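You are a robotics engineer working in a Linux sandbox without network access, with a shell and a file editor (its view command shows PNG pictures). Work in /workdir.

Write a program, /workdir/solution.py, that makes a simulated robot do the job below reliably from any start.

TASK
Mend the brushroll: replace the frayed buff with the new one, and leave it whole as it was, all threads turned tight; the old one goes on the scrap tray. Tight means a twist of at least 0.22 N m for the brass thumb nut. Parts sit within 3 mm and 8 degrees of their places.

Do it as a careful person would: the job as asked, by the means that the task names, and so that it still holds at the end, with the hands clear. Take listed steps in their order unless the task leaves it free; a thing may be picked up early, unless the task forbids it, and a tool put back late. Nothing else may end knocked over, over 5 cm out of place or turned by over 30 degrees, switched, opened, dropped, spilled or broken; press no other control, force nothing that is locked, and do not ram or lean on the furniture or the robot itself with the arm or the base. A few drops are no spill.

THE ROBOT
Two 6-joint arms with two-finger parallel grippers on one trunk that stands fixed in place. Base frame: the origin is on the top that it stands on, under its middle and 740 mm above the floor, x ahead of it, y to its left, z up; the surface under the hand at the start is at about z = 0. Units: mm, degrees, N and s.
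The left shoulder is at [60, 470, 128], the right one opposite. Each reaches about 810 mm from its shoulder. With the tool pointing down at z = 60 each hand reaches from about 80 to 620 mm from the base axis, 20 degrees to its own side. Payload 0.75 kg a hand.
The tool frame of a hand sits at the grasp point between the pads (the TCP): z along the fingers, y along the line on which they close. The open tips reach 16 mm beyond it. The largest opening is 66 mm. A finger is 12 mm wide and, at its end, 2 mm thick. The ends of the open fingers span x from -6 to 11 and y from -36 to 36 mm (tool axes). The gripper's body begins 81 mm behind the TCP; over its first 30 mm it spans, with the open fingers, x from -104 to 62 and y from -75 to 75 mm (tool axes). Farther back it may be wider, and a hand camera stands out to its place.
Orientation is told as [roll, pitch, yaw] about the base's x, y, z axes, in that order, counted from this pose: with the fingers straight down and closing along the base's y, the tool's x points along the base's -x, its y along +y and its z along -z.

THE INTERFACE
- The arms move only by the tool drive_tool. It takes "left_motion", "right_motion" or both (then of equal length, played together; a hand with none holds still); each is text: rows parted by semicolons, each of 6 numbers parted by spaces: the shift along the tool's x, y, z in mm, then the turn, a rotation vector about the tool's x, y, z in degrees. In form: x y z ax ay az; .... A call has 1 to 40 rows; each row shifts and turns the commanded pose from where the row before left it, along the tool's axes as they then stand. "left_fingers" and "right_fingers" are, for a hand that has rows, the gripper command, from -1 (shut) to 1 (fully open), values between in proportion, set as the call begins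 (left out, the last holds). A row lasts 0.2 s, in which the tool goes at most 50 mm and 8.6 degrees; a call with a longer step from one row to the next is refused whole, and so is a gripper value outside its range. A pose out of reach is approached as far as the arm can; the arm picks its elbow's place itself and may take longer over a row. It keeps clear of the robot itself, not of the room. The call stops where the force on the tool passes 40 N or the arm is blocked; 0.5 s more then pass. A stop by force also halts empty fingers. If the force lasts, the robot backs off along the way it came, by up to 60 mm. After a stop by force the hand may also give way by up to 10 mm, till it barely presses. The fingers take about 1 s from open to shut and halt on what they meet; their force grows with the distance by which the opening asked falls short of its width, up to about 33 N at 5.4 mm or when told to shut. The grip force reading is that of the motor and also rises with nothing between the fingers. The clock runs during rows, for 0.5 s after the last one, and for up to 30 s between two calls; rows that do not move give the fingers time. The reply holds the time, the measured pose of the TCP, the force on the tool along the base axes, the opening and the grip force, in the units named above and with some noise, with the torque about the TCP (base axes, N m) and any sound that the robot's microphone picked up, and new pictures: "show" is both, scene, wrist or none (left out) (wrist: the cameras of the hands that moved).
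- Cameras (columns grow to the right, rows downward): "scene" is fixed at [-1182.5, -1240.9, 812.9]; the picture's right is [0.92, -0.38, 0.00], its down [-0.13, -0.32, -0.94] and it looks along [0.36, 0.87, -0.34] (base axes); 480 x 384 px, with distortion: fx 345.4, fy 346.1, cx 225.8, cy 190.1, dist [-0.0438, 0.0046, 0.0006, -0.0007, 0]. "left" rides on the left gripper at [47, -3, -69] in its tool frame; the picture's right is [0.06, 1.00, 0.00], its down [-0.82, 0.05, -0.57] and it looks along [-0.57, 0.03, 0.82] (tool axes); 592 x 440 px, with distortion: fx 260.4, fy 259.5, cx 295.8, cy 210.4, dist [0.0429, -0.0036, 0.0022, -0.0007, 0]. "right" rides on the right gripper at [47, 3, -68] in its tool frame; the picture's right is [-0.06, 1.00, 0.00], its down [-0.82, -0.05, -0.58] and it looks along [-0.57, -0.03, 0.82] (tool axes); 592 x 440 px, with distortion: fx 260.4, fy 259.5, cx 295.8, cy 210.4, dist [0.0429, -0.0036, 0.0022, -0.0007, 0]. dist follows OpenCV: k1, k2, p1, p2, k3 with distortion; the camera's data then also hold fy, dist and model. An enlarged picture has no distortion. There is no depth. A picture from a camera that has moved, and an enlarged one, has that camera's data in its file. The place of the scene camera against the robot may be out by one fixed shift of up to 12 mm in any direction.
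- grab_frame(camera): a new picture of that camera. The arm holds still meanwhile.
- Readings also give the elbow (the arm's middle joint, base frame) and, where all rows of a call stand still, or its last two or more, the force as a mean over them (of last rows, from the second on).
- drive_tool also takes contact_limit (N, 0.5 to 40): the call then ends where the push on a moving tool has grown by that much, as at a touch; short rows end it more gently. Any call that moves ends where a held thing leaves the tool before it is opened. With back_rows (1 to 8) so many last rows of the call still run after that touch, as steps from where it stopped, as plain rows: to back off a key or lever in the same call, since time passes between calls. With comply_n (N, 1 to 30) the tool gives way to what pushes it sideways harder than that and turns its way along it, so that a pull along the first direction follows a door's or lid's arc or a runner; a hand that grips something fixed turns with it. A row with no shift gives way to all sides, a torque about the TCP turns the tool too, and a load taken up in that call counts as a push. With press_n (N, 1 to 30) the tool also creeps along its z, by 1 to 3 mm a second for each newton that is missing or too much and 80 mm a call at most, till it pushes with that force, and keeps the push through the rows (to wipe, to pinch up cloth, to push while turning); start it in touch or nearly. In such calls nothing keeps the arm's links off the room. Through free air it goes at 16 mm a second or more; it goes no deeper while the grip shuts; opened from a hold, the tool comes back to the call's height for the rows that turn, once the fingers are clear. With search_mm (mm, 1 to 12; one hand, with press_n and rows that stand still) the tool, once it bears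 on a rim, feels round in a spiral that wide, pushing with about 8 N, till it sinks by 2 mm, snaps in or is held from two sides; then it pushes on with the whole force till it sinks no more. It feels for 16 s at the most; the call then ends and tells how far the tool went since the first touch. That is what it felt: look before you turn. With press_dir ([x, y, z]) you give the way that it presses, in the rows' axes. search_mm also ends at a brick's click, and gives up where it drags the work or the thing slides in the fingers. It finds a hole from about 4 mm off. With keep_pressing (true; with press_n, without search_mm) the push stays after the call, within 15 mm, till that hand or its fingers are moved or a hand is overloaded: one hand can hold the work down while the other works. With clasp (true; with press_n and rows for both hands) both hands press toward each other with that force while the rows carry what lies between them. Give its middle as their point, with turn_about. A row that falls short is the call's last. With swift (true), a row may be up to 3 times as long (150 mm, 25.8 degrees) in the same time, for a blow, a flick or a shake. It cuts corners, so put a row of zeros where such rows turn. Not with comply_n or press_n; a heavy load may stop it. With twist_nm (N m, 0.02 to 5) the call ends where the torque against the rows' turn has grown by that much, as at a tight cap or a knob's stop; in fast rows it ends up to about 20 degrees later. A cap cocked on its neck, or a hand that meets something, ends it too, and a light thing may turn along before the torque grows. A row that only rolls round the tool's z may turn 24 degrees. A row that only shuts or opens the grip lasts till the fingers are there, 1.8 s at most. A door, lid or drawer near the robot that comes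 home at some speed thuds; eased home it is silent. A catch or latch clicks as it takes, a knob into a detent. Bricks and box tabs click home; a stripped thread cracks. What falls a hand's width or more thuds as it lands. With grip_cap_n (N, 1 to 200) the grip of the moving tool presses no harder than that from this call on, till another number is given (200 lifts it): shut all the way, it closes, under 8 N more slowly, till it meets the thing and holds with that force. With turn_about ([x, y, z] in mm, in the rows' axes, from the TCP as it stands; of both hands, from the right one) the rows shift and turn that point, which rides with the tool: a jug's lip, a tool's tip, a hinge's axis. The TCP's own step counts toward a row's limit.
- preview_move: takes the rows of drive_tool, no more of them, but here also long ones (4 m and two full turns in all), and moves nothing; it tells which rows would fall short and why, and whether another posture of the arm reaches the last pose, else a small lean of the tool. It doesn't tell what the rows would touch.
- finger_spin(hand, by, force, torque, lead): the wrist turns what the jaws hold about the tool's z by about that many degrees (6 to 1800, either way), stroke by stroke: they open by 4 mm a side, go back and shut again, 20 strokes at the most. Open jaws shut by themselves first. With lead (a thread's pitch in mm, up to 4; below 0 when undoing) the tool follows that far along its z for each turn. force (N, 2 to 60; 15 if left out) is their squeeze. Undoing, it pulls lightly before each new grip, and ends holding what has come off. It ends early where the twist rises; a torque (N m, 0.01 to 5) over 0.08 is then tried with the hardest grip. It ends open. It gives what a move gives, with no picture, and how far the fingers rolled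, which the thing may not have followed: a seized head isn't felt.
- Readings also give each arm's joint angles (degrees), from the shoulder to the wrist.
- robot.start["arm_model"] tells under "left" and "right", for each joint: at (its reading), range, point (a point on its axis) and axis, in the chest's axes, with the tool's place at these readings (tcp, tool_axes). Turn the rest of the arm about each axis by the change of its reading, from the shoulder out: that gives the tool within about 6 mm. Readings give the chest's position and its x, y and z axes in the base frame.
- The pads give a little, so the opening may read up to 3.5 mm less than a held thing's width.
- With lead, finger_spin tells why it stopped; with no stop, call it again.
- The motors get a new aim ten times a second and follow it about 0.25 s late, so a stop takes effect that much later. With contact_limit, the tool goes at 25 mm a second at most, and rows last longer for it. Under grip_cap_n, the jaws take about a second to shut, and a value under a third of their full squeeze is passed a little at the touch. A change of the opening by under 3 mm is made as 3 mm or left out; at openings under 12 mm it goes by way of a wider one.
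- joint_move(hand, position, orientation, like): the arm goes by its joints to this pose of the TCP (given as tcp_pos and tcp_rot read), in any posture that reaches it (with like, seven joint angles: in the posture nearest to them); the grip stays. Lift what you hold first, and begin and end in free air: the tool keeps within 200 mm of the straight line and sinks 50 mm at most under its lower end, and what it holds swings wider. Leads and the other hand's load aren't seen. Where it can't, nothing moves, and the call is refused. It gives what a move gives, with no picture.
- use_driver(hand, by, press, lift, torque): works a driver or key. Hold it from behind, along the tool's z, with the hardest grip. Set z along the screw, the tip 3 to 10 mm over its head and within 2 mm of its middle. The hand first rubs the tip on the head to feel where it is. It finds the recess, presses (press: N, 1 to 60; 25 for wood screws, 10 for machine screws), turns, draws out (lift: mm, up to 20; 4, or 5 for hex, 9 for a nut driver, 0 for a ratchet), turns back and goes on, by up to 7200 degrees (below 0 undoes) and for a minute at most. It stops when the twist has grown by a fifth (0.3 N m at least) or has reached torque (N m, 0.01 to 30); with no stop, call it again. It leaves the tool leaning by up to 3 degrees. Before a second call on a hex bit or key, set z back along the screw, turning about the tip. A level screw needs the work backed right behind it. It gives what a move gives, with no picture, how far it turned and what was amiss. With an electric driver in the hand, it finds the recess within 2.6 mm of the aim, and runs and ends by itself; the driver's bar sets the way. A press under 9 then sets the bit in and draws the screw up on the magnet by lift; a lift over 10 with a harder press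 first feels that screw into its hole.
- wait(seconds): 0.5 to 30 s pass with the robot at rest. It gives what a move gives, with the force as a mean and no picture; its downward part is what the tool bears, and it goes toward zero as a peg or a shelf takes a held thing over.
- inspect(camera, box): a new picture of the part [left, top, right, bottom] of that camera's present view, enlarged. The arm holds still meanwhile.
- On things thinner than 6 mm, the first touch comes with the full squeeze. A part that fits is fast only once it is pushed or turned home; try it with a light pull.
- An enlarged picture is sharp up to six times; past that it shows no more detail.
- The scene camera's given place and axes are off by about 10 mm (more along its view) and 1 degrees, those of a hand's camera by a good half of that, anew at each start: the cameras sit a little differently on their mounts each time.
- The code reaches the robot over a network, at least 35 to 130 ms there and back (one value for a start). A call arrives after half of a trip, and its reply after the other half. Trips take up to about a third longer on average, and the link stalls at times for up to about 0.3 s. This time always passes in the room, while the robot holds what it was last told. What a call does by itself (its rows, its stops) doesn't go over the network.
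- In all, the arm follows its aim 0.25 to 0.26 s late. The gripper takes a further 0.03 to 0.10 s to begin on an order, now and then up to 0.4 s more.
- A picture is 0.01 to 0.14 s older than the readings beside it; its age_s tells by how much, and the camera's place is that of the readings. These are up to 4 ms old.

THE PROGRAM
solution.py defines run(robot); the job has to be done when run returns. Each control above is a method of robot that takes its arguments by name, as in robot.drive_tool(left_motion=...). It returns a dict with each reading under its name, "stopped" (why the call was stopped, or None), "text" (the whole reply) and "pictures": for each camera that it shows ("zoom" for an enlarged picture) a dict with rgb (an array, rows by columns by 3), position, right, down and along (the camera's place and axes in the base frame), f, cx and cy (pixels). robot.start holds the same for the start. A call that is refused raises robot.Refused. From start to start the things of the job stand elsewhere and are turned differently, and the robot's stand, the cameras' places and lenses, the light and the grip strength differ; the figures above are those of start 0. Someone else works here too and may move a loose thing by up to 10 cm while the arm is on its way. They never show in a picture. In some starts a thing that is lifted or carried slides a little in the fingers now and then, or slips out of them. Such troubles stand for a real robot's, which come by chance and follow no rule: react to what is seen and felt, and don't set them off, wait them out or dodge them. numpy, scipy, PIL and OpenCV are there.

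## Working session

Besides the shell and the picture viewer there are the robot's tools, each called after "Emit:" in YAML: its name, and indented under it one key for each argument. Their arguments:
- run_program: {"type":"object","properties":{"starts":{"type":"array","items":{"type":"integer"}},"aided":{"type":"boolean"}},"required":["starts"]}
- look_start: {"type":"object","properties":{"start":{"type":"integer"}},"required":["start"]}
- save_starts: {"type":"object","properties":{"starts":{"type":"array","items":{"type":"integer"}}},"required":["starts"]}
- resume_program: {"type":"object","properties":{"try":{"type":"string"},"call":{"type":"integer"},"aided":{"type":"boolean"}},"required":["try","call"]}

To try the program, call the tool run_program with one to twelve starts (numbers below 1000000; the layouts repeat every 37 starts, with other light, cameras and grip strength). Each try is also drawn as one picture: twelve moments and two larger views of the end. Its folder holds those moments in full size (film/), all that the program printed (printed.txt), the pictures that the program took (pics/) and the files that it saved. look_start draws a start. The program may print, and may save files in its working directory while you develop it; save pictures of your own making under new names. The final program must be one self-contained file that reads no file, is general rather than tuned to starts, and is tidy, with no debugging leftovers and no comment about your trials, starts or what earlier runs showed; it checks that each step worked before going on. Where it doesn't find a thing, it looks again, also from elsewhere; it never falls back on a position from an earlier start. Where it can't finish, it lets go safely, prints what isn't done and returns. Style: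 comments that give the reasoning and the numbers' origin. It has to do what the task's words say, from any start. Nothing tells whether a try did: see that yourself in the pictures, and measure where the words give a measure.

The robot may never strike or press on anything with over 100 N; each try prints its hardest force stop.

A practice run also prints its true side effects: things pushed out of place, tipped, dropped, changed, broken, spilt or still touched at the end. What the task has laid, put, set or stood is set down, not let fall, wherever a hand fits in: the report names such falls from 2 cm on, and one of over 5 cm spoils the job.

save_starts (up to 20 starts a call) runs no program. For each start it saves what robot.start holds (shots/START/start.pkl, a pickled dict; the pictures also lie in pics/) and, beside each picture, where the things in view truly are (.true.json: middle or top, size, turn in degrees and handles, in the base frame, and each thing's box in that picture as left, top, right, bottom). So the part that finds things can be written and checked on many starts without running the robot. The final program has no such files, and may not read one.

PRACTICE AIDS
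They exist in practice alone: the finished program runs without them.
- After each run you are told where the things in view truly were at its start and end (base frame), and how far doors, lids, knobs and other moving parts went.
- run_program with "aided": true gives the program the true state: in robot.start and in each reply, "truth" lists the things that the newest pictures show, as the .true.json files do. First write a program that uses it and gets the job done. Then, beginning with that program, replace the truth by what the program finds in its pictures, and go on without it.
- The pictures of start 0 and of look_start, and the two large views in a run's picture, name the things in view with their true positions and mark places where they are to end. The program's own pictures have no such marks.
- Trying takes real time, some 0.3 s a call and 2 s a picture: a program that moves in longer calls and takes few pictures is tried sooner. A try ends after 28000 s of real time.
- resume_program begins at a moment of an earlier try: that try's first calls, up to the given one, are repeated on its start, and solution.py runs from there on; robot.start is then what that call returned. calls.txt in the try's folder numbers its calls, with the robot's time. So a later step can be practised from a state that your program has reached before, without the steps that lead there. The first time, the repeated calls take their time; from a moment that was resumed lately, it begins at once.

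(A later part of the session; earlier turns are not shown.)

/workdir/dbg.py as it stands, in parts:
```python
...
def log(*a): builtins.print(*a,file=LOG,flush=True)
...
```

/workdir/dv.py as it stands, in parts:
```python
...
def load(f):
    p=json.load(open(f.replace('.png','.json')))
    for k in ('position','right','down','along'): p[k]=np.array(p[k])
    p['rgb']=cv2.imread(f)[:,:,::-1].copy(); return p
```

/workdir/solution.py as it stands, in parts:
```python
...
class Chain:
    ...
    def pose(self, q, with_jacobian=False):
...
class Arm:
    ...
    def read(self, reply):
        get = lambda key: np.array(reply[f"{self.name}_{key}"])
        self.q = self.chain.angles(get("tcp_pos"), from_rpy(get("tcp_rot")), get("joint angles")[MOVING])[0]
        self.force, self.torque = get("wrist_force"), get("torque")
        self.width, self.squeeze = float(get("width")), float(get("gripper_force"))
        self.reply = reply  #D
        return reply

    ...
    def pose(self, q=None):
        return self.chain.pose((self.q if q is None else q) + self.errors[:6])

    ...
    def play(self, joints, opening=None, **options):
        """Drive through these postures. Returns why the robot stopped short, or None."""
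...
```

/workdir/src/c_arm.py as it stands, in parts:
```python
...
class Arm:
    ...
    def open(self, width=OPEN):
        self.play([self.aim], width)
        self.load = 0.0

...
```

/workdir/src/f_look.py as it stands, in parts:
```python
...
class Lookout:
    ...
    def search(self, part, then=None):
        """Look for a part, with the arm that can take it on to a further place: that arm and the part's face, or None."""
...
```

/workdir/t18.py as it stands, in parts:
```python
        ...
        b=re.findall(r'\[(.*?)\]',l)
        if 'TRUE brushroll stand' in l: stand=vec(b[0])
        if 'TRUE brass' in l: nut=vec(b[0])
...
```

```bash
cd /workdir && grep -m1 -B3 regrip runs/042_start32/log.txt | cut -c1-200; grep "TEXT" runs/042_start32/log.txt | head -8 | cut -c1-330; echo; grep "TEXT" runs/042_start106/log.txt | head -6 | cut -c1-330; echo; cat runs/04[02]_*/log.txt runs/039_*/log.txt | grep TEXT | sed 's/TEXT c[0-9]*//; s/-\?[0-9.]\+/N/g' | sort | uniq -c | sort -rn | cut -c1-260
```

```text
   glide c367 t=986 l [189.6 162.4 128.3] [1.0 -0.5 0.4] F [-0.3 -0.2 0.9] Tz -0.01 w 65.9 0.0 lag [0.1 -1.3 -1.6 1.1 2.4 -0.8]  
   glide c368 t=987 l [188.0 161.4 125.0] [0.6 -0.1 0.4] F [0.8 -2.0 1.3] Tz 0.04 w 65.9 0.1 lag [0.0 -1.8 -1.4 1.2 2.2 -1.1]  
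      TRUE tan bristle ring [186.0, 162.0, 96.0] -67.0 2
regrip c369 t=989 l [187.7 162.2 123.6] [0.7 -0.1 0.4] F [0.5 0.2 2.5] Tz 0.01 w 40.2 22.0 lag [0.0 -1.8 -1.7 1.2 2.4 -1.2]  

      TEXT c995 stopped in row 4 (left hand): the held thing left the tool; the commanded pose is now the measured one
      TEXT c1170 stopped in row 4 (left hand): the held thing left the tool; the commanded pose is now the measured one
      TEXT c1195 stopped in row 2 (left hand): the held thing left the tool; the commanded pose is now the measured one
      TEXT c1220 stopped in row 2 (left hand): the held thing left the tool; the commanded pose is now the measured one
      TEXT c1252 stopped in row 3 (left hand): the held thing left the tool; the commanded pose is now the measured one

     52        stopped in row N (left hand): the held thing left the tool; the commanded pose is now the measured one
     31        stopped in row N (right hand): the held thing left the tool; the commanded pose is now the measured one
      3        heard: thud
      2        left hand out of reach, approached as far as the arm can: row N (row N: the arm would meet the robot's body; short by N mm and N degrees)
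      1        right hand out of reach, approached as far as the arm can: row N (row N: the arm would meet the robot's body; short by N mm and N degrees)
      1        left hand out of reach, approached as far as the arm can: row N (row N: joint N at its end (N is at the shoulder); short by N mm and N degrees)
```

```bash
cd /workdir && cat > stops.py <<'EOF'
import pickle,sys,re
for d in sys.argv[1:]:
    f=open(f'runs/{d}/replies.pkl','rb'); n=0; prev=None
    while True:
        try: r=pickle.load(f)
        except Exception as e: print(d,'end',n,repr(e)[:40]); break
        t=r.get('text','')
        odd=[l for l in t.splitlines() if re.search('stopped|reach|back|short',l) and 'left the tool' not in l and 'torque grew' not in l and 'truth' not in l]
        if odd:
            s='left' if 'left' in odd[0] else 'right'
            print(d,n,r['clock'],odd[0][:260],prev.get(s+'_tcp_pos'),r[s+'_tcp_pos'],r[s+'_tcp_rot'],r[s+'_wrist_force'],r[s+'_joint angles'])
        if 'left_tcp_pos' in r: prev=r
        n+=1
EOF
python stops.py 042_start32 042_start106; grep -h "STOPPED" runs/042_start32/log.txt | cut -c1-300; grep -l "out of reach" runs/04[02]_*/log.txt runs/039_*/log.txt; ls runs/042_start32 | grep -v "^v"; df -h /workdir | tail -1
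```

```text
042_start32 869 1897.4 stopped (left hand): the force on the tool passed its limit at 45 N (the readings are from after the stop); the commanded pose is now the measured one [187.1, 162.3, 129.2] [187.0, 161.6, 129.3] [0.6, -0.9, 1.0] [-0.8, 1.5, 7.6] [68.2, -1.5, 0.0, 111.1, -1.1, 70.7, 69.5]
042_start32 end 1074 EOFError('Ran out of input')
042_start106 584 1365.9 stopped in row 2 (left hand): the force on the tool passed its limit at 42 N (the readings are from after the stop); the commanded pose is now the measured one [184.1, 160.6, 129.0] [183.3, 158.1, 130.8] [-0.1, 0.7, -136.7] [-0.7, -1.4, 6.3] [68.8, -1.2, 0.0, 110.4, -0.7, 71.2, -67.6]
042_start106 652 1683.5 stopped (left hand): the force on the tool passed its limit at 46 N (the readings are from after the stop); the commanded pose is now the measured one [199.1, 192.8, 133.5] [202.3, 196.1, 141.4] [0.7, -2.0, -45.2] [1.6, 2.8, 6.0] [63.4, -8.0, 0.0, 115.9, -1.3, 70.4, 18.6]
042_start106 end 1458 EOFError('Ran out of input')
runs/040_start2/log.txt
runs/039_start87/log.txt
calls.txt
film
film.png
log.txt
pics
printed.txt
replies.pkl
solution.py
/dev/vda        252G   21G   61G  25% /
```

```bash
cd /workdir && cat > rp.py <<'EOF'
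# replay a run offline with its own solution.py, and print where aim and reading drift apart
import sys,os,pickle,numpy as np
d=sys.argv[1]; upto=int(sys.argv[2]); os.makedirs('/tmp/rp',exist_ok=True); os.chdir('/tmp/rp')
g={}; exec(open(f'/workdir/runs/{d}/solution.py').read(),g)
g['seen_by']=lambda v:(setattr(v,'tag','v'),v)[1]; g['resave']=lambda v:None
g['find_tumbled']=lambda views,part,near:g['Face'](near,g['UP'],0.0)
f=open(f'/workdir/runs/{d}/replies.pkl','rb')
class End(BaseException): pass
calls=[]
class R:
    class Refused(Exception): pass
    start=pickle.load(f)
    def __getattr__(s,n):
        def call(**k):
            if len(calls)>=upto: raise End
            calls.append((n,k)); return pickle.load(f)
        return call
Arm=g['Arm']; play=Arm.play; rec=[]
def p2(self,*a,**k):
    r=play(self,*a,**k); rec.append((len(calls),self.name,self.pose(self.aim)[0],self.pose()[0]-self.pose(self.aim)[0],self.q.copy(),self.reply['text'],calls[-1])); return r
Arm.play=p2
try: g['run'](R())
except End: pass
pickle.dump(rec,open('/tmp/rp/rec.pkl','wb'))
EOF
timeout 550 python rp.py 042_start32 370; python - <<'EOF'
import pickle,numpy as np
np.set_printoptions(precision=0,suppress=True)
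rec=pickle.load(open('/tmp/rp/rec.pkl','rb'))
print(' '.join('%d:%.0f'%(r[0],r[3][2]) for r in rec if r[1]=='left'))
EOF
```

```text
2:-2 4:-3 6:-7 8:-1 10:-4 12:-5 14:-5 16:-5 18:1 44:-3 46:-3 48:-4 50:1 68:1 70:-2 72:-3 112:1 114:-2 116:-2 118:-4 120:-7 122:-3 124:-4 126:-5 128:-5 130:-6 132:-0 150:2 152:-1 154:-3 156:-6 158:-3 160:-5 162:-4 164:-5 166:-2 168:0 170:-5 172:-5 174:-5 176:-4 178:-6 180:-6 182:-1 184:-3 186:-7 188:-7 190:-7 192:-8 194:-7 196:-7 198:-3 200:-4 202:-8 204:-8 206:-6 208:-10 210:-8 212:-8 215:-5 217:-6 219:-15 221:-10 223:-10 225:-12 227:-12 229:-12 231:-13 233:-12 235:-14 237:-11 239:-11 241:-13 243:-11 245:-11 247:-9 249:-12 265:-6 267:-8 269:-10 271:-10 273:-9 275:-13 277:-12 279:-11 282:-10 284:-11 286:-19 288:-13 290:-13 292:-15 294:-16 296:-16 298:-11 300:-12 302:-19 304:-15 306:-15 308:-16 310:-17 312:-19 314:-9 316:-10 318:-14 320:-15 322:-13 324:-16 326:-15 328:-14 330:-11 332:-11 334:-14 336:-16 338:-14 340:-16 342:-14 344:-14 346:-18 364:-20 366:-15 367:-15 368:-18 369:-19 370:-19
```

```bash
cd /workdir && python - <<'EOF'
import pickle,numpy as np
np.set_printoptions(precision=0,suppress=True)
rec=pickle.load(open('/tmp/rp/rec.pkl','rb'))
for r in rec:
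    if r[1]=='left' and 180<=r[0]<=250: print(r[0],r[2],r[3],r[4],len(r[6][1]['left_motion'].split(';')))
print([r[5] for r in rec if r[0]==219][0][:900])
s=pickle.load(open('runs/042_start32/replies.pkl','rb')); print(s['arm_model']['left']['range'])
EOF
```

```text
180 [315. 377. 218.] [ 1. -2. -6.] [ 21. -15. 109.  -1.  87.  51.] 10
182 [393. 580. 165.] [ 2. -3. -1.] [-17.  -0. 102.   0.  77.  57.] 12
184 [386. 553. 165.] [ 1.  1. -3.] [-14.  -2. 105.  -0.  77.  61.] 7
186 [400. 651. 218.] [-0. -4. -7.] [ -27.    5.   87.   -0.   89. -101.] 28
188 [394. 678. 218.] [ 1. -3. -7.] [ -31.    7.   85.    0.   89. -106.] 7
190 [317. 599. 218.] [ 2.  1. -7.] [-26. -12. 107.  -0.  86. -41.] 14
192 [347. 493. 218.] [-2.  0. -8.] [ -4. -13. 108.  -0.  86.  40.] 19
194 [400. 466. 218.] [-1.  2. -7.] [ 1. -3. 97. -0. 87. 77.] 11
196 [400. 545. 218.] [-1. -3. -7.] [-11.  -2.  95.  -0.  87.  36.] 12
198 [298. 546. 165.] [ 1. -3. -3.] [-17. -19. 122.  -0.  77.  -0.] 11
200 [271. 538. 165.] [ 2. -2. -4.] [-17. -24. 127.  -0.  77.  -0.] 6
202 [364. 626. 218.] [-1. -4. -8.] [ -26.   -3.   97.    0.   87. -160.] 27
204 [256. 649. 218.] [ 3. -2. -8.] [ -41.  -17.  111.    0.   86. -115.] 13
206 [193. 576. 218.] [ 0.  0. -6.] [-38. -36. 125.   0.  91. -58.] 13
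208 [230. 462. 218.] [ -3.   0. -10.] [  3. -37. 126.  -0.  91.  56.] 25
210 [324. 439. 218.] [-3.  1. -8.] [  7. -18. 112.  -0.  86. 114.] 13
212 [398. 521. 218.] [-2. -3. -8.] [ -7.  -3.  97.  -0.  86. 159.] 13
215 [312. 282. 165.] [ 3.  2. -5.] [  37.   -6.  110.   -1.   76. -146.] 9
217 [312. 281. 165.] [ 3.  2. -6.] [  37.   -6.  110.   -1.   76. -146.] 2
219 [315. 276. 218.] [  0.   2. -15.] [ 38.  -6. 102.  -1.  85.  47.] 30
221 [315. 374. 218.] [  1.  -3. -10.] [ 22. -15. 110.  -1.  86. -49.] 20
223 [298. 380. 218.] [  2.  -2. -10.] [ 22. -19. 113.  -1.  86. -43.] 6
225 [238. 288. 218.] [  0.   4. -12.] [ 46. -19. 114.  -1.  86.  42.] 19
227 [288. 190. 218.] [  1.   4. -12.] [ 51.   1.  93.  -1.  87. 107.] 14
229 [315. 184. 218.] [ -2.   0. -12.] [ 49.   5.  88.  -1.  88. 119.] 7
231 [189. 159. 165.] [  4.   1. -13.] [ 68.  -1. 106.  -1.  76.   0.] 23
233 [178. 184. 165.] [  4.   1. -12.] [ 68.  -6. 112.  -1.  75.   0.] 6
235 [260. 380. 260.] [ -1.  -2. -14.] [ 26. -25. 111.  -1.  96.  24.] 16
237 [260. 520. 260.] [ -3.  -3. -11.] [-13. -29. 113.  -0.  96.  -4.] 14
239 [230. 680. 260.] [ -2.  -4. -11.] [-50. -17. 103.   0.  94.  -2.] 11
241 [120. 760. 260.] [  0.  -5. -13.] [-78. -12.  99.   0.  94.   1.] 9
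243 [330. 760. 260.] [ -2.  -2. -11.] [-47.   4.  81.   0.  91.  -2.] 12
245 [330. 640. 260.] [  0.   1. -11.] [-33. -10.  97.   1.  89. -13.] 9
247 [260. 560. 260.] [ 0.  0. -9.] [-24. -26. 111.   0.  95. -84.] 16
249 [230. 380. 280.] [ -2.   1. -12.] [ 29. -30. 110.  -1. 101.  28.] 26
clock: 588.2
left_tcp_pos: [314.8, 275.4, 202.6]
left_tcp_rot: [1.5, 0.2, 9.2]
left_wrist_force: [-0.1, 0.6, -2.2]
left_mean force: [-0.28, 0.73, -1.68]
left_torque: [-0.07, -0.04, -0.04]
left_width: 65.9
left_gripper_force: 0.0
left_joint angles: [37.9, -6.2, 0.0, 102.1, -0.9, 85.5, 47.2]
left_elbow: [81.0, 453.9, 433.0]
right_tcp_pos: [224.0, -379.2, 280.3]
right_tcp_rot: [0.6, 2.0, 0.3]
right_wrist_force: [1.0, 1.1, 1.5]
right_mean force: [1.65, 1.19, 1.73]
right_torque: [0.06, -0.05, 0.06]
right_width: 65.9
right_gripper_force: 0.0
right_joint angles: [27.5, -30.4, 0.0, 108.3, 1.5, 103.7, 27.5]
right_elbow: [-29.0, -515.9, 417.1]
left joints allow a turn about the tool's z of: [220.0, -120.0]
chest position: [0.0, 0.0, 128.0]
chest axes: [[1.0, 0.0, 0.0], [0.0, 1.0, 0.0], [0.0, 0.0, 1.0]]
[[-175.0, 175.0], [-104.0, 70.0], [0.0, 0.0], [2.0, 178.0], [-175.0, 175.0], [-105.0, 126.0], [-175.0, 175.0]]
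```

```bash
cd /workdir && for s in 22 96 26 100 30 104 32 106 31; do grep -m1 -A1 "SEE stand" runs/042_start$s/log.txt >/dev/null; grep -m2 "glide" runs/042_start$s/log.txt | tail -1 | sed 's/F .* lag/lag/' ; done; python - <<'EOF'
import pickle,numpy as np
np.set_printoptions(precision=1,suppress=True)
rec=pickle.load(open('/tmp/rp/rec.pkl','rb'))
print(' '.join('%d:%.0f'%(r[0],r[3][2]) for r in rec if r[1]=='right'))
for n in (217,219):
    print([r[6][1]['left_motion'] for r in rec if r[0]==n][0].replace('; ','\n'))
EOF
```

```text
   glide c303 t=811 l [249.4 95.1 157.6] [0.2 -0.5 -0.5] lag [-0.1 -0.2 1.0 0.5 -0.7 0.1]  
   glide c384 t=1008 l [245.9 97.6 156.5] [-0.1 -0.4 -0.5] lag [-0.1 0.4 0.1 0.3 0.0 -0.0]  
   glide c301 t=796 l [333.5 -2.0 156.7] [-0.3 -0.2 -0.5] lag [-0.1 -2.4 3.4 -0.0 -1.7 -0.0]  
   glide c349 t=926 l [335.9 3.6 146.1] [0.4 0.2 -0.2] lag [0.1 -2.1 1.7 -0.0 -0.8 0.5]  
   glide c348 t=927 l [222.0 93.1 162.0] [0.2 -0.1 -0.1] lag [0.0 0.4 1.0 0.5 -0.9 -0.0]  
   glide c351 t=951 l [223.8 91.7 162.5] [0.0 -0.5 0.2] lag [-0.0 -0.2 1.4 0.6 -0.9 -0.1]  
   glide c368 t=987 l [188.0 161.4 125.0] [0.6 -0.1 0.4] lag [0.0 -1.8 -1.4 1.2 2.2 -1.1]  
   glide c350 t=943 l [190.0 161.9 128.6] [1.1 -0.3 0.2] lag [0.1 -1.5 -1.3 1.1 1.9 -0.2]  
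   glide c56 t=142 l [207.9 77.3 155.4] [0.3 -0.2 -48.6] lag [-0.1 0.1 0.4 0.2 -0.2 0.1]  
1:1 19:-2 21:-5 23:-6 25:-2 27:-3 29:-6 31:-5 33:-5 35:4 37:4 39:1 41:-5 43:-2 51:0 53:-2 55:-6 57:-9 59:-5 61:-4 63:-4 65:-5 67:0 73:-5 75:-5 77:-5 79:2 81:2 83:-2 85:-2 87:-1 89:-3 91:-3 93:-3 95:-2 97:-9 99:-8 101:-15 103:-8 105:-7 107:-5 109:-6 111:-1 133:-4 135:-5 137:-5 139:-3 141:-5 143:-6 145:-5 147:-6 149:-0 250:2 252:-2 254:-4 256:-6 258:-5 260:-3 262:-1 264:-3 347:-1 349:-4 351:-7 353:-11 355:-5 357:-5 359:-4 361:-5 363:-1
0.0970 1.5344 -0.0022 0.0005 0.0013 -0.0001
0.0000 0.0000 0.0000 0.0000 0.0000 0.0000
-0.0232 -0.0997 -17.0251 0.0020 0.0013 -0.0120
0.0000 0.0000 0.0000 0.0000 0.0000 0.0000
0.1306 0.1808 -1.4415 0.0002 0.0002 -7.7396
0.1050 0.1968 -1.4415 0.0001 0.0002 -7.7396
0.0776 0.2091 -1.4414 0.0001 0.0002 -7.7396
0.0487 0.2176 -1.4413 0.0001 0.0002 -7.7396
0.0189 0.2222 -1.4413 0.0000 0.0002 -7.7396
-0.0112 0.2227 -1.4412 0.0000 0.0002 -7.7397
-0.0411 0.2192 -1.4411 -0.0000 0.0002 -7.7397
-0.0702 0.2116 -1.4411 -0.0001 0.0002 -7.7397
-0.0981 0.2002 -1.4410 -0.0001 0.0001 -7.7397
-0.1242 0.1852 -1.4409 -0.0001 0.0001 -7.7397
-0.1480 0.1668 -1.4409 -0.0001 0.0001 -7.7397
-0.1691 0.1453 -1.4408 -0.0001 0.0001 -7.7398
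-0.1871 0.1212 -1.4408 -0.0001 0.0000 -7.7398
-0.2018 0.0949 -1.4407 -0.0001 0.0000 -7.7398
-0.2127 0.0668 -1.4407 -0.0002 0.0000 -7.7398
-0.2198 0.0376 -1.4406 -0.0002 -0.0000 -7.7398
-0.2228 0.0076 -1.4406 -0.0001 -0.0000 -7.7399
-0.2218 -0.0225 -1.4405 -0.0001 -0.0001 -7.7399
-0.2168 -0.0522 -1.4405 -0.0001 -0.0001 -7.7399
-0.2078 -0.0809 -1.4404 -0.0001 -0.0001 -7.7399
-0.1950 -0.1082 -1.4404 -0.0001 -0.0001 -7.7399
-0.1787 -0.1335 -1.4403 -0.0001 -0.0001 -7.7400
-0.1591 -0.1563 -1.4403 -0.0001 -0.0001 -7.7400
-0.1366 -0.1763 -1.4403 -0.0001 -0.0002 -7.7400
-0.1115 -0.1932 -1.4402 -0.0000 -0.0002 -7.7400
0.0000 0.0000 0.0000 0.0000 0.0000 0.0000
0.0000 0.0000 0.0000 0.0000 0.0000 0.0000
0.0000 0.0000 0.0000 0.0000 0.0000 0.0000
```

```bash
cd /workdir && python - <<'EOF'
import pickle,numpy as np,glob,re
np.set_printoptions(precision=2,suppress=True,linewidth=150)
rec=pickle.load(open('/tmp/rp/rec.pkl','rb'))
L=[];A=[]
for f in glob.glob('runs/04[02]_*/log.txt')+glob.glob('runs/039_*/log.txt'):
    for l in open(f):
        if 'settled' in l:
            v=re.findall(r'\[([^]]*)\]',l); L.append(np.array(v[2].split(),float)); A.append(int(l.split()[1]))
L=np.array(L); print(len(L),np.bincount(A))
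for q in (2,16,50,84,98): print(q,np.percentile(L,q,axis=0))
EOF
sed -i 's/self.q.copy(),self.reply/self.aim-self.q,self.reply/' rp.py; timeout 550 python rp.py 042_start32 182; python - <<'EOF'
import pickle,numpy as np
np.set_printoptions(precision=2,suppress=True,linewidth=150)
rec=pickle.load(open('/tmp/rp/rec.pkl','rb'))
for s in ('left','right'):
    L=np.array([r[4] for r in rec if r[1]==s]); print(s,len(L))
    for q in (0,16,50,84,100): print(q,np.percentile(L,q,axis=0))
EOF
```

```text
525 [179 230  67  26  11   4   4   2   2]
2 [-1.56 -2.53 -1.47 -1.58 -1.68 -1.29 -0.98 -1.39 -0.6  -1.15 -1.57 -0.76]
16 [-0.56 -1.6  -0.86 -0.46 -0.62 -0.6  -0.09 -0.25  0.08 -0.14 -0.42 -0.05]
50 [-0.28 -1.05 -0.44 -0.04 -0.19 -0.25  0.23  0.26  0.47  0.27 -0.01  0.29]
84 [-0.07 -0.6   0.33  0.42  0.22  0.17  0.43  0.59  1.    0.72  0.35  0.63]
98 [0.62 0.1  1.12 0.85 1.17 0.83 0.99 1.22 1.97 1.18 1.19 1.15]
left 44
0 [-0.92 -1.49 -1.22 -0.39 -0.55 -0.95]
16 [-0.63 -0.72 -0.87 -0.06 -0.3  -0.57]
50 [-0.09 -0.22 -0.31  0.56 -0.01 -0.1 ]
84 [0.17 0.09 0.2  0.73 0.51 0.25]
100 [0.46 0.39 0.52 1.03 0.86 0.47]
right 52
0 [-0.96 -1.95 -1.09 -0.31 -0.5  -0.68]
16 [-0.42 -1.02 -0.68  0.03 -0.29 -0.51]
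50 [ 0.04 -0.29  0.04  0.58 -0.01 -0.15]
84 [0.23 0.07 0.34 0.73 0.16 0.2 ]
100 [0.45 0.18 0.59 0.91 0.38 0.5 ]
```

```bash
cd /workdir && ./lg 042_start26 "glide\|waited\|TRUE \(tan\|clamp\|brass\|frayed\|scrap\)" | sed -n '/pressing c.* t=948/,/pressing c.* t=1682/p' | sed 's/\.0\b//g; s/,//g; s/TRUE brushroll stand//' | cut -c1-110 | awk '/^ +\[/{printf "%s",$0; n=1; next} {if(n)print ""; n=0; print}'
```

```text
pressing c339 t=948 l [333.8 5 140.1] [-0.1 -0.2 -45] F [-1.4 3.9 11.9] Tz -0.05 w 33.3 23.8 
  [322 9 67] -100 2  [322 8 67] -100 2  [322 8 68] -100 2  [322 8 68] -100 3  [321 8 68] -99 3  [321 9 68] -99 3  [321 9 69] -99 3
at foot [330. 10. 0.] None False 11:03:16
 SEE stand v150 thumb nut [333.5 3.9 138] n [ 0.03 -0.06 1. ] share 0.92 score 0.18 y1 side 44.6
pressing c371 t=1093 l [332.7 3.7 141.9] [0.1 -0.5 -90] F [-0.7 1.6 14] Tz -0.03 w 32.5 24.1 
  [321 8 69] -99 4  [321 7 70] -99 4  [322 4 81] -99 3  [323 4 82] -99 3  [321 7 83] -99 1
at foot [332. 4. 0.] None False 11:10:46
 SEE stand v154 thumb nut [332.7 5.1 151.5] n [ 0.01 -0.02 1. ] share 0.92 score 0.81 y1 side 35.5
  [325 11 84] -98 3  [324 10 83] -98 1  [324 9 83] -98 1  [324 10 83] -98 1
pressing c398 t=1191 l [335.3 8.5 155.2] [1.7 -2 -138.3] F [-1.7 -8.4 9.5] Tz 0.02 w 33.5 25.3 
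  [328 12 83] -96 1  [331 13 83] -95 1  [334 15 83] -95 1  [335 16 82] -94 1  [337 17 82] -94 1  [338 18 82] -94 1  [339 19 82] -94 1  [340 19 82] -94 1  [341 20 82] -94 1
at foot [354. 18. 0.] None False 11:21:42
 SEE stand v158 thumb nut [353.2 17.8 151.5] n [ 0.01 -0.02 1. ] share 0.90 score 0.83 y1 side -39.2
  [342 19 83] -94 1  [334 23 84] -92 3  [336 23 83] -92 1  [336 23 83] -92 0  [336 23 83] -92 1
pressing c431 t=1339 l [343.9 23.3 154] [-2.1 -2.2 2.8] F [9.6 -5 7.4] Tz 0.03 w 32.5 24.5 
  [332 23 83] -93 0  [329 22 83] -93 0  [327 21 83] -93 0  [326 21 83] -93 0  [324 20 83] -93 0  [323 19 83] -93 0  [322 19 83] -93 0  [321 18 83] -94 0  [320 18 83] -94 0  [319 17 83] -94 0  [319 17 83] -94 1  [320 17 83] -94 1
at foot [330. 14. 0.] None False 11:30:03
 SEE stand v162 thumb nut [331 15.9 152.7] n [ 0.02 -0.03 1. ] share 0.87 score 0.81 y1 side -38.5
at foot [330. 14. 0.] None False 11:30:38
 SEE stand v166 thumb nut [330.9 15.8 151.9] n [ 0.01 -0.02 1. ] share 0.88 score 0.81 y1 side 36.5
  [320 17 83] -94 0  [317 35 85] -95 9  [317 34 84] -95 8  [318 33 83] -94 6
pressing c487 t=1530 l [327.8 39 156.3] [0.9 -2.8 -91.1] F [3.2 -9.8 8.9] Tz 0.09 w 32.2 24.1 
  [318 37 81] -92 3  [318 40 80] -92 1  [318 42 80] -92 0  [318 43 80] -92 0  [319 43 80] -92 0  [319 44 80] -92 0  [320 44 80] -92 0  [320 45 80] -92 0  [320 44 80] -92 0
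at foot [330. 44. 0.] None False 11:37:31
 SEE stand v170 thumb nut [331 43.5 148.7] n [-0.01 0. 1. ] share 0.85 score 0.80 y1 side -37.7
  [320 45 80] -92 0  [316 34 82] -93 6  [318 35 81] -94 4  [319 34 81] -94 4  [318 31 81] -95 5
pressing c521 t=1682 l [324.9 23.8 150.7] [1.4 0.1 -132.8] F [5.1 0.6 10.5] Tz 0.01 w 33.5 25 
```

```bash
cd /workdir && grep -h "^twists" runs/04[02]_*/log.txt | cut -c1-100; ./lg 042_start96 "stroke\|waited\|TRUE \(tan\|clamp\|brass\|frayed\|brushroll\)" | grep -B52 -m1 "does not go down" | head -30 | sed 's/\.0\b//g; s/,//g' | cut -c1-130; ./lg 042_start106 "stroke\|waited\|TRUE \(tan\|clamp\|brass\|buff\|brushroll\)" | grep -B24 -m1 "sits badly" | sed 's/\.0\b//g; s/,//g' | cut -c1-130; grep -h "^regrip" runs/042*/log.txt | grep -v " w 40" | sed 's/.* w / w /' | cut -c1-14
```

```text
twists [0.26 0.35 0.46 0.42] 0.09
twists [0.29 0.41 0.37 0.21 0.49] 0.09
twists [0.39 0.11 0.51 0.42] 0.1
twists [0.04 0.1  0.   0.   0.1  0.11 0.26 0.05 0.21 0.4  0.04 0.   0.15 0.16] 0.08
twists [0.29 0.39 0.51 0.43] 0.09
twists [ 0.01 -0.01 -0.04  0.26  0.02 -0.15  0.14  0.1   0.31  0.23  0.39  0.18  0.15  0.01] 0.095
twists [0.17 0.39 0.37 0.11 0.44] 0.09
twists [0.27 0.38 0.45 0.3  0.27 0.12 0.06 0.23 0.42] 0.08499999999999999
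twists [0.25 0.35 0.07 0.48 0.01 0.36] 0.08
twists [-0.01  0.11 -0.01 -0.01 -0.04  0.11  0.25  0.    0.34  0.12  0.12  0.21  0.34  0.46] 0.09
twists [0.01 0.03 0.02 0.   0.26 0.11 0.03 0.08 0.18 0.3  0.3  0.34 0.25 0.57] 0.07
twists [ 0.14  0.5   0.02 -0.01 -0.04  0.01  0.    0.37  0.03  0.02  0.14  0.24  0.22  0.17] 0.1
twists [0.   0.41 0.41 0.01 0.46] 0.07
twists [0.32 0.42 0.39 0.14 0.03 0.01 0.04 0.18 0.02 0.01 0.05 0.2  0.12 0.46] 0.08
twists [0.27 0.39 0.49 0.39] 0.07
twists [0.23 0.02 0.04 0.39 0.43 0.16 0.17 0.39] 0.07500000000000001
twists [0.27 0.37 0.42 0.41] 0.08
twists [0.24 0.35 0.02 0.57 0.45] 0.07
twists [0.39 0.42 0.44] 0.08
gripped new buff c941 t=2592 l [244.4 201.2 21.7] [0.1 -0 -55.8] F [0 -0.8 2.7] Tz 0.01 w 49.9 3.4 stopped in row 4 (left hand): t
 TRUE buff [250 199 22] 35 1
 glide c942 t=2594 l [244.8 197.1 34.2] [-0.5 -0 -56] F [-0.4 -0.7 -2.3] Tz 0.03 w 49.9 3.1 
 TRUE buff [251 202 29] 35 1
 glide c943 t=2594 l [245.1 199.9 42] [-0.6 -0.2 -55.9] F [-0.6 -0.2 -1.5] Tz 0.03 w 49.9 2.9 
 TRUE buff [197 64 166] 19 1
 SEE tip v267 spindle's tip [181 99 130] n [-0. 0. 1.] share 1.00 score 0.98 y0 side -24.7
 SEE hand v268 new buff [1.4 0.3 3.3] n [-0. -0. -1.] share 1.00 score 0.85 y0 side -2.3
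 TRUE buff [186 99 152] 64 0
 TRUE buff [186 100 150] 64 0
 TRUE buff [179 97 159] 64 2
 TRUE buff [189 100 145] 64 1
 TRUE buff [183 97 158] 64 2
 TRUE buff [188 100 143] 64 1
 TRUE buff [180 99 160] 64 1
 TRUE buff [185 100 142] 64 0
 TRUE buff [180 98 157] 65 1
 TRUE buff [185 99 143] 64 0
 TRUE buff [179 98 158] 64 1
 TRUE buff [187 99 143] 64 0
 settled 4 [-0.07 -0.6 -0.02]
 TRUE buff [187 100 139] 64 0
 glide c959 t=2616 l [182 97.7 151.6] [-0.1 -0.3 -27.2] F [0.8 -0.6 1] Tz -0.03 w 49.9 3.1 
 TRUE buff [187 99 132] 64 1
 glide c960 t=2617 l [182.2 97.6 144] [-0.3 -0.5 -27.1] F [1 -1.7 0.2] Tz 0.01 w 49.9 3.1 
 TRUE buff [187 100 129] 64 1
 glide c961 t=2618 l [182 97.9 141.6] [-0.4 -0.6 -27.1] F [0 -2.1 1] Tz -0.06 w 49.9 3 
 TRUE buff [187 99 126] 64 1
 glide c962 t=2619 l [182.1 97.4 138.3] [-0.5 -0.7 -27.1] F [0.3 -0.6 1.6] Tz -0.02 w 49.9 3.2 
 TRUE buff [187 99 121] 64 0
 TEXT c995 stopped in row 4 (left hand): the held thing left the tool; the commanded pose is now the measured one
STOPPED c995 t=2535 l [216.2 190.2 87.2] [0.2 0.1 -61.3] F [0.1 0.4 2.3] Tz 0.04 w 50.4 3.2 stopped in row 4 (left hand): the held
gripped frayed buff c995 t=2535 l [216.2 190.2 87.2] [0.2 0.1 -61.3] F [0.1 0.4 2.3] Tz 0.04 w 50.4 3.2 stopped in row 4 (left han
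 TRUE frayed buff [215 188 76] -59 0
 glide c996 t=2536 l [216.7 189.3 83.5] [0.2 0.7 -61.1] F [0.6 4.8 5.6] Tz -0.03 w 50.4 2.8 
 TRUE frayed buff [215 189 76] -58 0
 glide c997 t=2537 l [216.1 189.9 83.4] [0.1 1 -61.1] F [2.7 -0.1 -2.9] Tz -0.06 w 50.2 2.1 
 TRUE frayed buff [215 189 79] -58 0
 glide c998 t=2538 l [215.7 190.8 88.9] [0.1 1.6 -61.1] F [4.2 0.2 -5] Tz -0.02 w 50.2 2.2 
 TRUE frayed buff [215 189 86] -58 0
 glide c999 t=2539 l [215.1 191.3 97.4] [0.1 1.5 -61.1] F [2.9 0.2 -4.8] Tz -0.01 w 50 1 
 TRUE frayed buff [215 189 84] -58 0
 glide c1000 t=2540 l [214.2 191.9 105.3] [0 1.2 -61] F [3.4 1 -5.9] Tz 0.06 w 50.2 2.4 
 TRUE frayed buff [215 189 76] -59 0
 glide c1001 t=2541 l [212.7 187.4 116.9] [-0.6 0.2 -61.4] F [1.1 -0.8 -2.2] Tz 0.01 w 49.6 0 
 glide c1002 t=2542 l [212.9 188.5 120.2] [-0.2 -0.1 -61.6] F [0.8 0.3 -1.9] Tz 0.03 w 49.6 0 
 glide c1003 t=2543 l [213.2 188.1 126.1] [-0.2 0 -61.7] F [-0.3 0.3 -3] Tz 0.02 w 49.6 0 
 glide c1004 t=2544 l [213.6 189.4 131.2] [0.1 0.5 -61.9] F [-0.7 -1.5 -2.9] Tz 0.05 w 49.6 0.1 
 glide c1005 t=2545 l [215.2 188.8 136] [0.1 0.1 -61.7] F [-0.6 -0.9 -2.4] Tz -0.03 w 49.6 0 
 glide c1006 t=2546 l [216 189.1 140.5] [0.1 0 -61.5] F [0.4 0.3 -1.7] Tz -0.01 w 49.6 0.2 
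 glide c1007 t=2547 l [215.9 189.5 144.8] [0.1 0.1 -61.5] F [-0.9 -0.1 -3.2] Tz -0.01 w 49.6 0.1 
 glide c1008 t=2548 l [215.8 189.6 150.1] [0.1 0.1 -61.5] F [0 -1 -1.1] Tz -0.03 w 49.6 0 
 glide c1009 t=2549 l [215.5 189.8 155] [0.1 0 -61.4] F [0.5 -0.3 -2] Tz -0.03 w 49.6 0 
 SEE hand v267 frayed buff [-2.7 2.3 -5.6] n [-0.04 0.02 -1. ] share 0.28 score 0.23 y1 side 42.3
MISHAP the frayed buff sits badly in the hand
 w 51.5 1.3 la
```

```bash
cd /workdir && cat > bursts.py <<'EOF'
import sys,re
for d in sys.argv[1:]:
    print('==',d); S=N=None; out=[]; tip=None; on=False
    for l in open(f'runs/{d}/log.txt'):
        l=l.strip().replace(',','')
        if l.startswith('TRUE brushroll'): S=[float(x) for x in re.findall(r'-?[\d.]+',l)]
        elif l.startswith('TRUE brass'): N=[float(x) for x in re.findall(r'-?[\d.]+',l)]
        elif l.startswith('SEE tip'): tip=[float(x) for x in re.search(r'\[([^]]*)\]',l)[1].split()]; out=[]
        elif l.startswith('settled'): out.append('S')
        elif l.startswith(('burst','run down','STOPPED')) and tip:
            p=[float(x) for x in re.search(r'\[([^]]*)\]',l)[1].split()]
            out.append('%s(%.0f,%.0f z%.0f) T%s rel%d st%d,%d,%d'%(l[0],p[0]-tip[0],p[1]-tip[1],p[2],re.search(r'Tz (\S+)',l)[1],(N[3]-S[3])%360,S[0],S[1],S[3]))
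    k=max(i for i,o in enumerate(out) if o[0]=='r')
    print(' | '.join(out[k:]))
EOF
python bursts.py 040_start{20,24,80,9} 042_start{100,106}
```

```text
== 040_start20
r(3,-4 z136) T0.12 rel225 st196,-10,-16 | S(3,-2 z136) T-0.17 rel12 st196,-10,-16 | S | b(0,-2 z138) T0.12 rel7 st196,-10,-16 | b(1,-2 z137) T0.18 rel1 st196,-10,-16 | S | b(0,-2 z138) T0.08 rel356 st196,-10,-16 | b(0,-2 z138) T0.08 rel350 st196,-10,-16 | b(1,-2 z138) T0.18 rel345 st196,-10,-16 | b(0,-1 z138) T0.19 rel339 st196,-10,-16 | b(1,-1 z138) T0.34 rel334 st196,-10,-16 | b(-0,-1 z137) T0.13 rel333 st196,-10,-16 | b(0,-0 z136) T0.29 rel327 st196,-10,-16 | b(0,0 z136) T0.48 rel325 st196,-10,-16 | S | b(0,0 z138) T0.12 rel320 st196,-10,-16 | b(1,0 z136) T0.08 rel314 st196,-10,-16 | b(0,2 z137) T0.23 rel314 st196,-10,-16 | b(1,1 z136) T0.24 rel314 st196,-10,-16
== 040_start24
r(-5,0 z135) T0.1 rel252 st259,156,-115 | S(-4,-0 z135) T-0.27 rel31 st259,157,-115 | S | b(-2,1 z138) T0.1 rel25 st259,156,-115 | b(-1,2 z138) T0.09 rel20 st259,156,-115 | b(-1,2 z137) T0.06 rel14 st259,156,-115 | b(-0,2 z137) T0.35 rel9 st259,156,-115 | b(0,1 z137) T0.12 rel3 st259,156,-115 | b(1,1 z136) T-0.05 rel2 st259,156,-115 | b(2,1 z136) T0.24 rel2 st259,156,-115 | S | b(1,-0 z138) T0.19 rel2 st259,157,-115 | b(3,-1 z137) T0.41 rel2 st259,157,-115 | S | b(-1,-1 z137) T0.32 rel2 st259,157,-115 | b(-1,-1 z137) T0.48 rel2 st259,157,-115 | b(0,-2 z137) T0.27 rel2 st258,157,-116 | S | b(1,-3 z139) T0.25 rel2 st258,157,-116 | S | b(-1,-2 z139) T0.1 rel357 st258,157,-116
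== 040_start80
r(-2,1 z135) T0.12 rel237 st295,64,-71 | S(-3,-1 z134) T-0.29 rel20 st295,64,-72 | S | b(-0,1 z138) T0.08 rel15 st295,64,-72 | b(-0,1 z136) T0.2 rel10 st295,64,-72 | b(0,1 z136) T0.08 rel4 st295,64,-72 | b(0,1 z136) T0.08 rel358 st295,63,-72 | b(1,1 z136) T0.05 rel355 st295,63,-72 | b(1,1 z136) T0.2 rel349 st295,63,-72 | b(2,1 z136) T0.34 rel344 st295,63,-72 | S | b(0,0 z138) T0.09 rel339 st295,64,-72 | b(1,0 z136) T0.43 rel335 st295,64,-72 | b(2,-0 z136) T0.21 rel335 st295,64,-72 | S | b(2,-1 z137) T0.21 rel335 st295,64,-72 | b(2,-1 z136) T0.3 rel335 st295,64,-72 | b(1,-0 z135) T0.43 rel335 st295,64,-72 | b(0,-1 z135) T0.55 rel331 st295,64,-72
== 040_start9
r(-1,1 z136) T0.12 rel218 st211,27,-64 | S(-1,0 z136) T-0.12 rel346 st211,27,-64 | b(-1,0 z136) T0.24 rel341 st211,27,-64 | b(-1,0 z136) T0.6 rel339 st211,27,-64 | S | b(1,0 z138) T0.12 rel333 st211,27,-64 | b(1,0 z138) T0.09 rel327 st211,27,-64 | b(1,0 z138) T0.06 rel322 st211,27,-64 | b(1,0 z137) T0.11 rel317 st211,27,-64 | b(1,-0 z137) T0.1 rel311 st211,27,-64 | b(2,-0 z137) T0.47 rel311 st211,27,-64 | S | b(-0,-0 z139) T0.13 rel305 st211,27,-64 | b(-0,-0 z137) T0.12 rel299 st211,27,-64 | b(-0,-0 z137) T0.24 rel294 st211,27,-64 | b(0,-0 z137) T0.34 rel294 st211,27,-64 | S | b(-0,-0 z138) T0.32 rel288 st211,27,-64 | b(-0,0 z138) T0.27 rel283 st211,27,-64
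== 042_start100
r(2,-0 z140) T0.05 rel224 st327,46,-84 | S(-4,-0 z141) T-0.17 rel141 st327,46,-84 | S | b(1,0 z138) T0.07 rel136 st327,46,-84 | b(1,0 z138) T0.48 rel131 st327,46,-84 | b(0,0 z138) T0.48 rel125 st327,46,-84 | b(1,0 z138) T0.08 rel120 st327,46,-84 | b(1,0 z137) T0.53 rel115 st327,46,-84
== 042_start106
r(0,1 z139) T0.07 rel253 st215,188,-58 | S(0,1 z139) T-0.24 rel41 st215,188,-58 | b(0,1 z139) T0.34 rel36 st215,188,-58 | b(0,1 z139) T0.46 rel32 st215,188,-58 | b(1,1 z139) T0.56 rel28 st215,188,-58 | b(2,2 z140) T0.46 rel27 st215,188,-58
```

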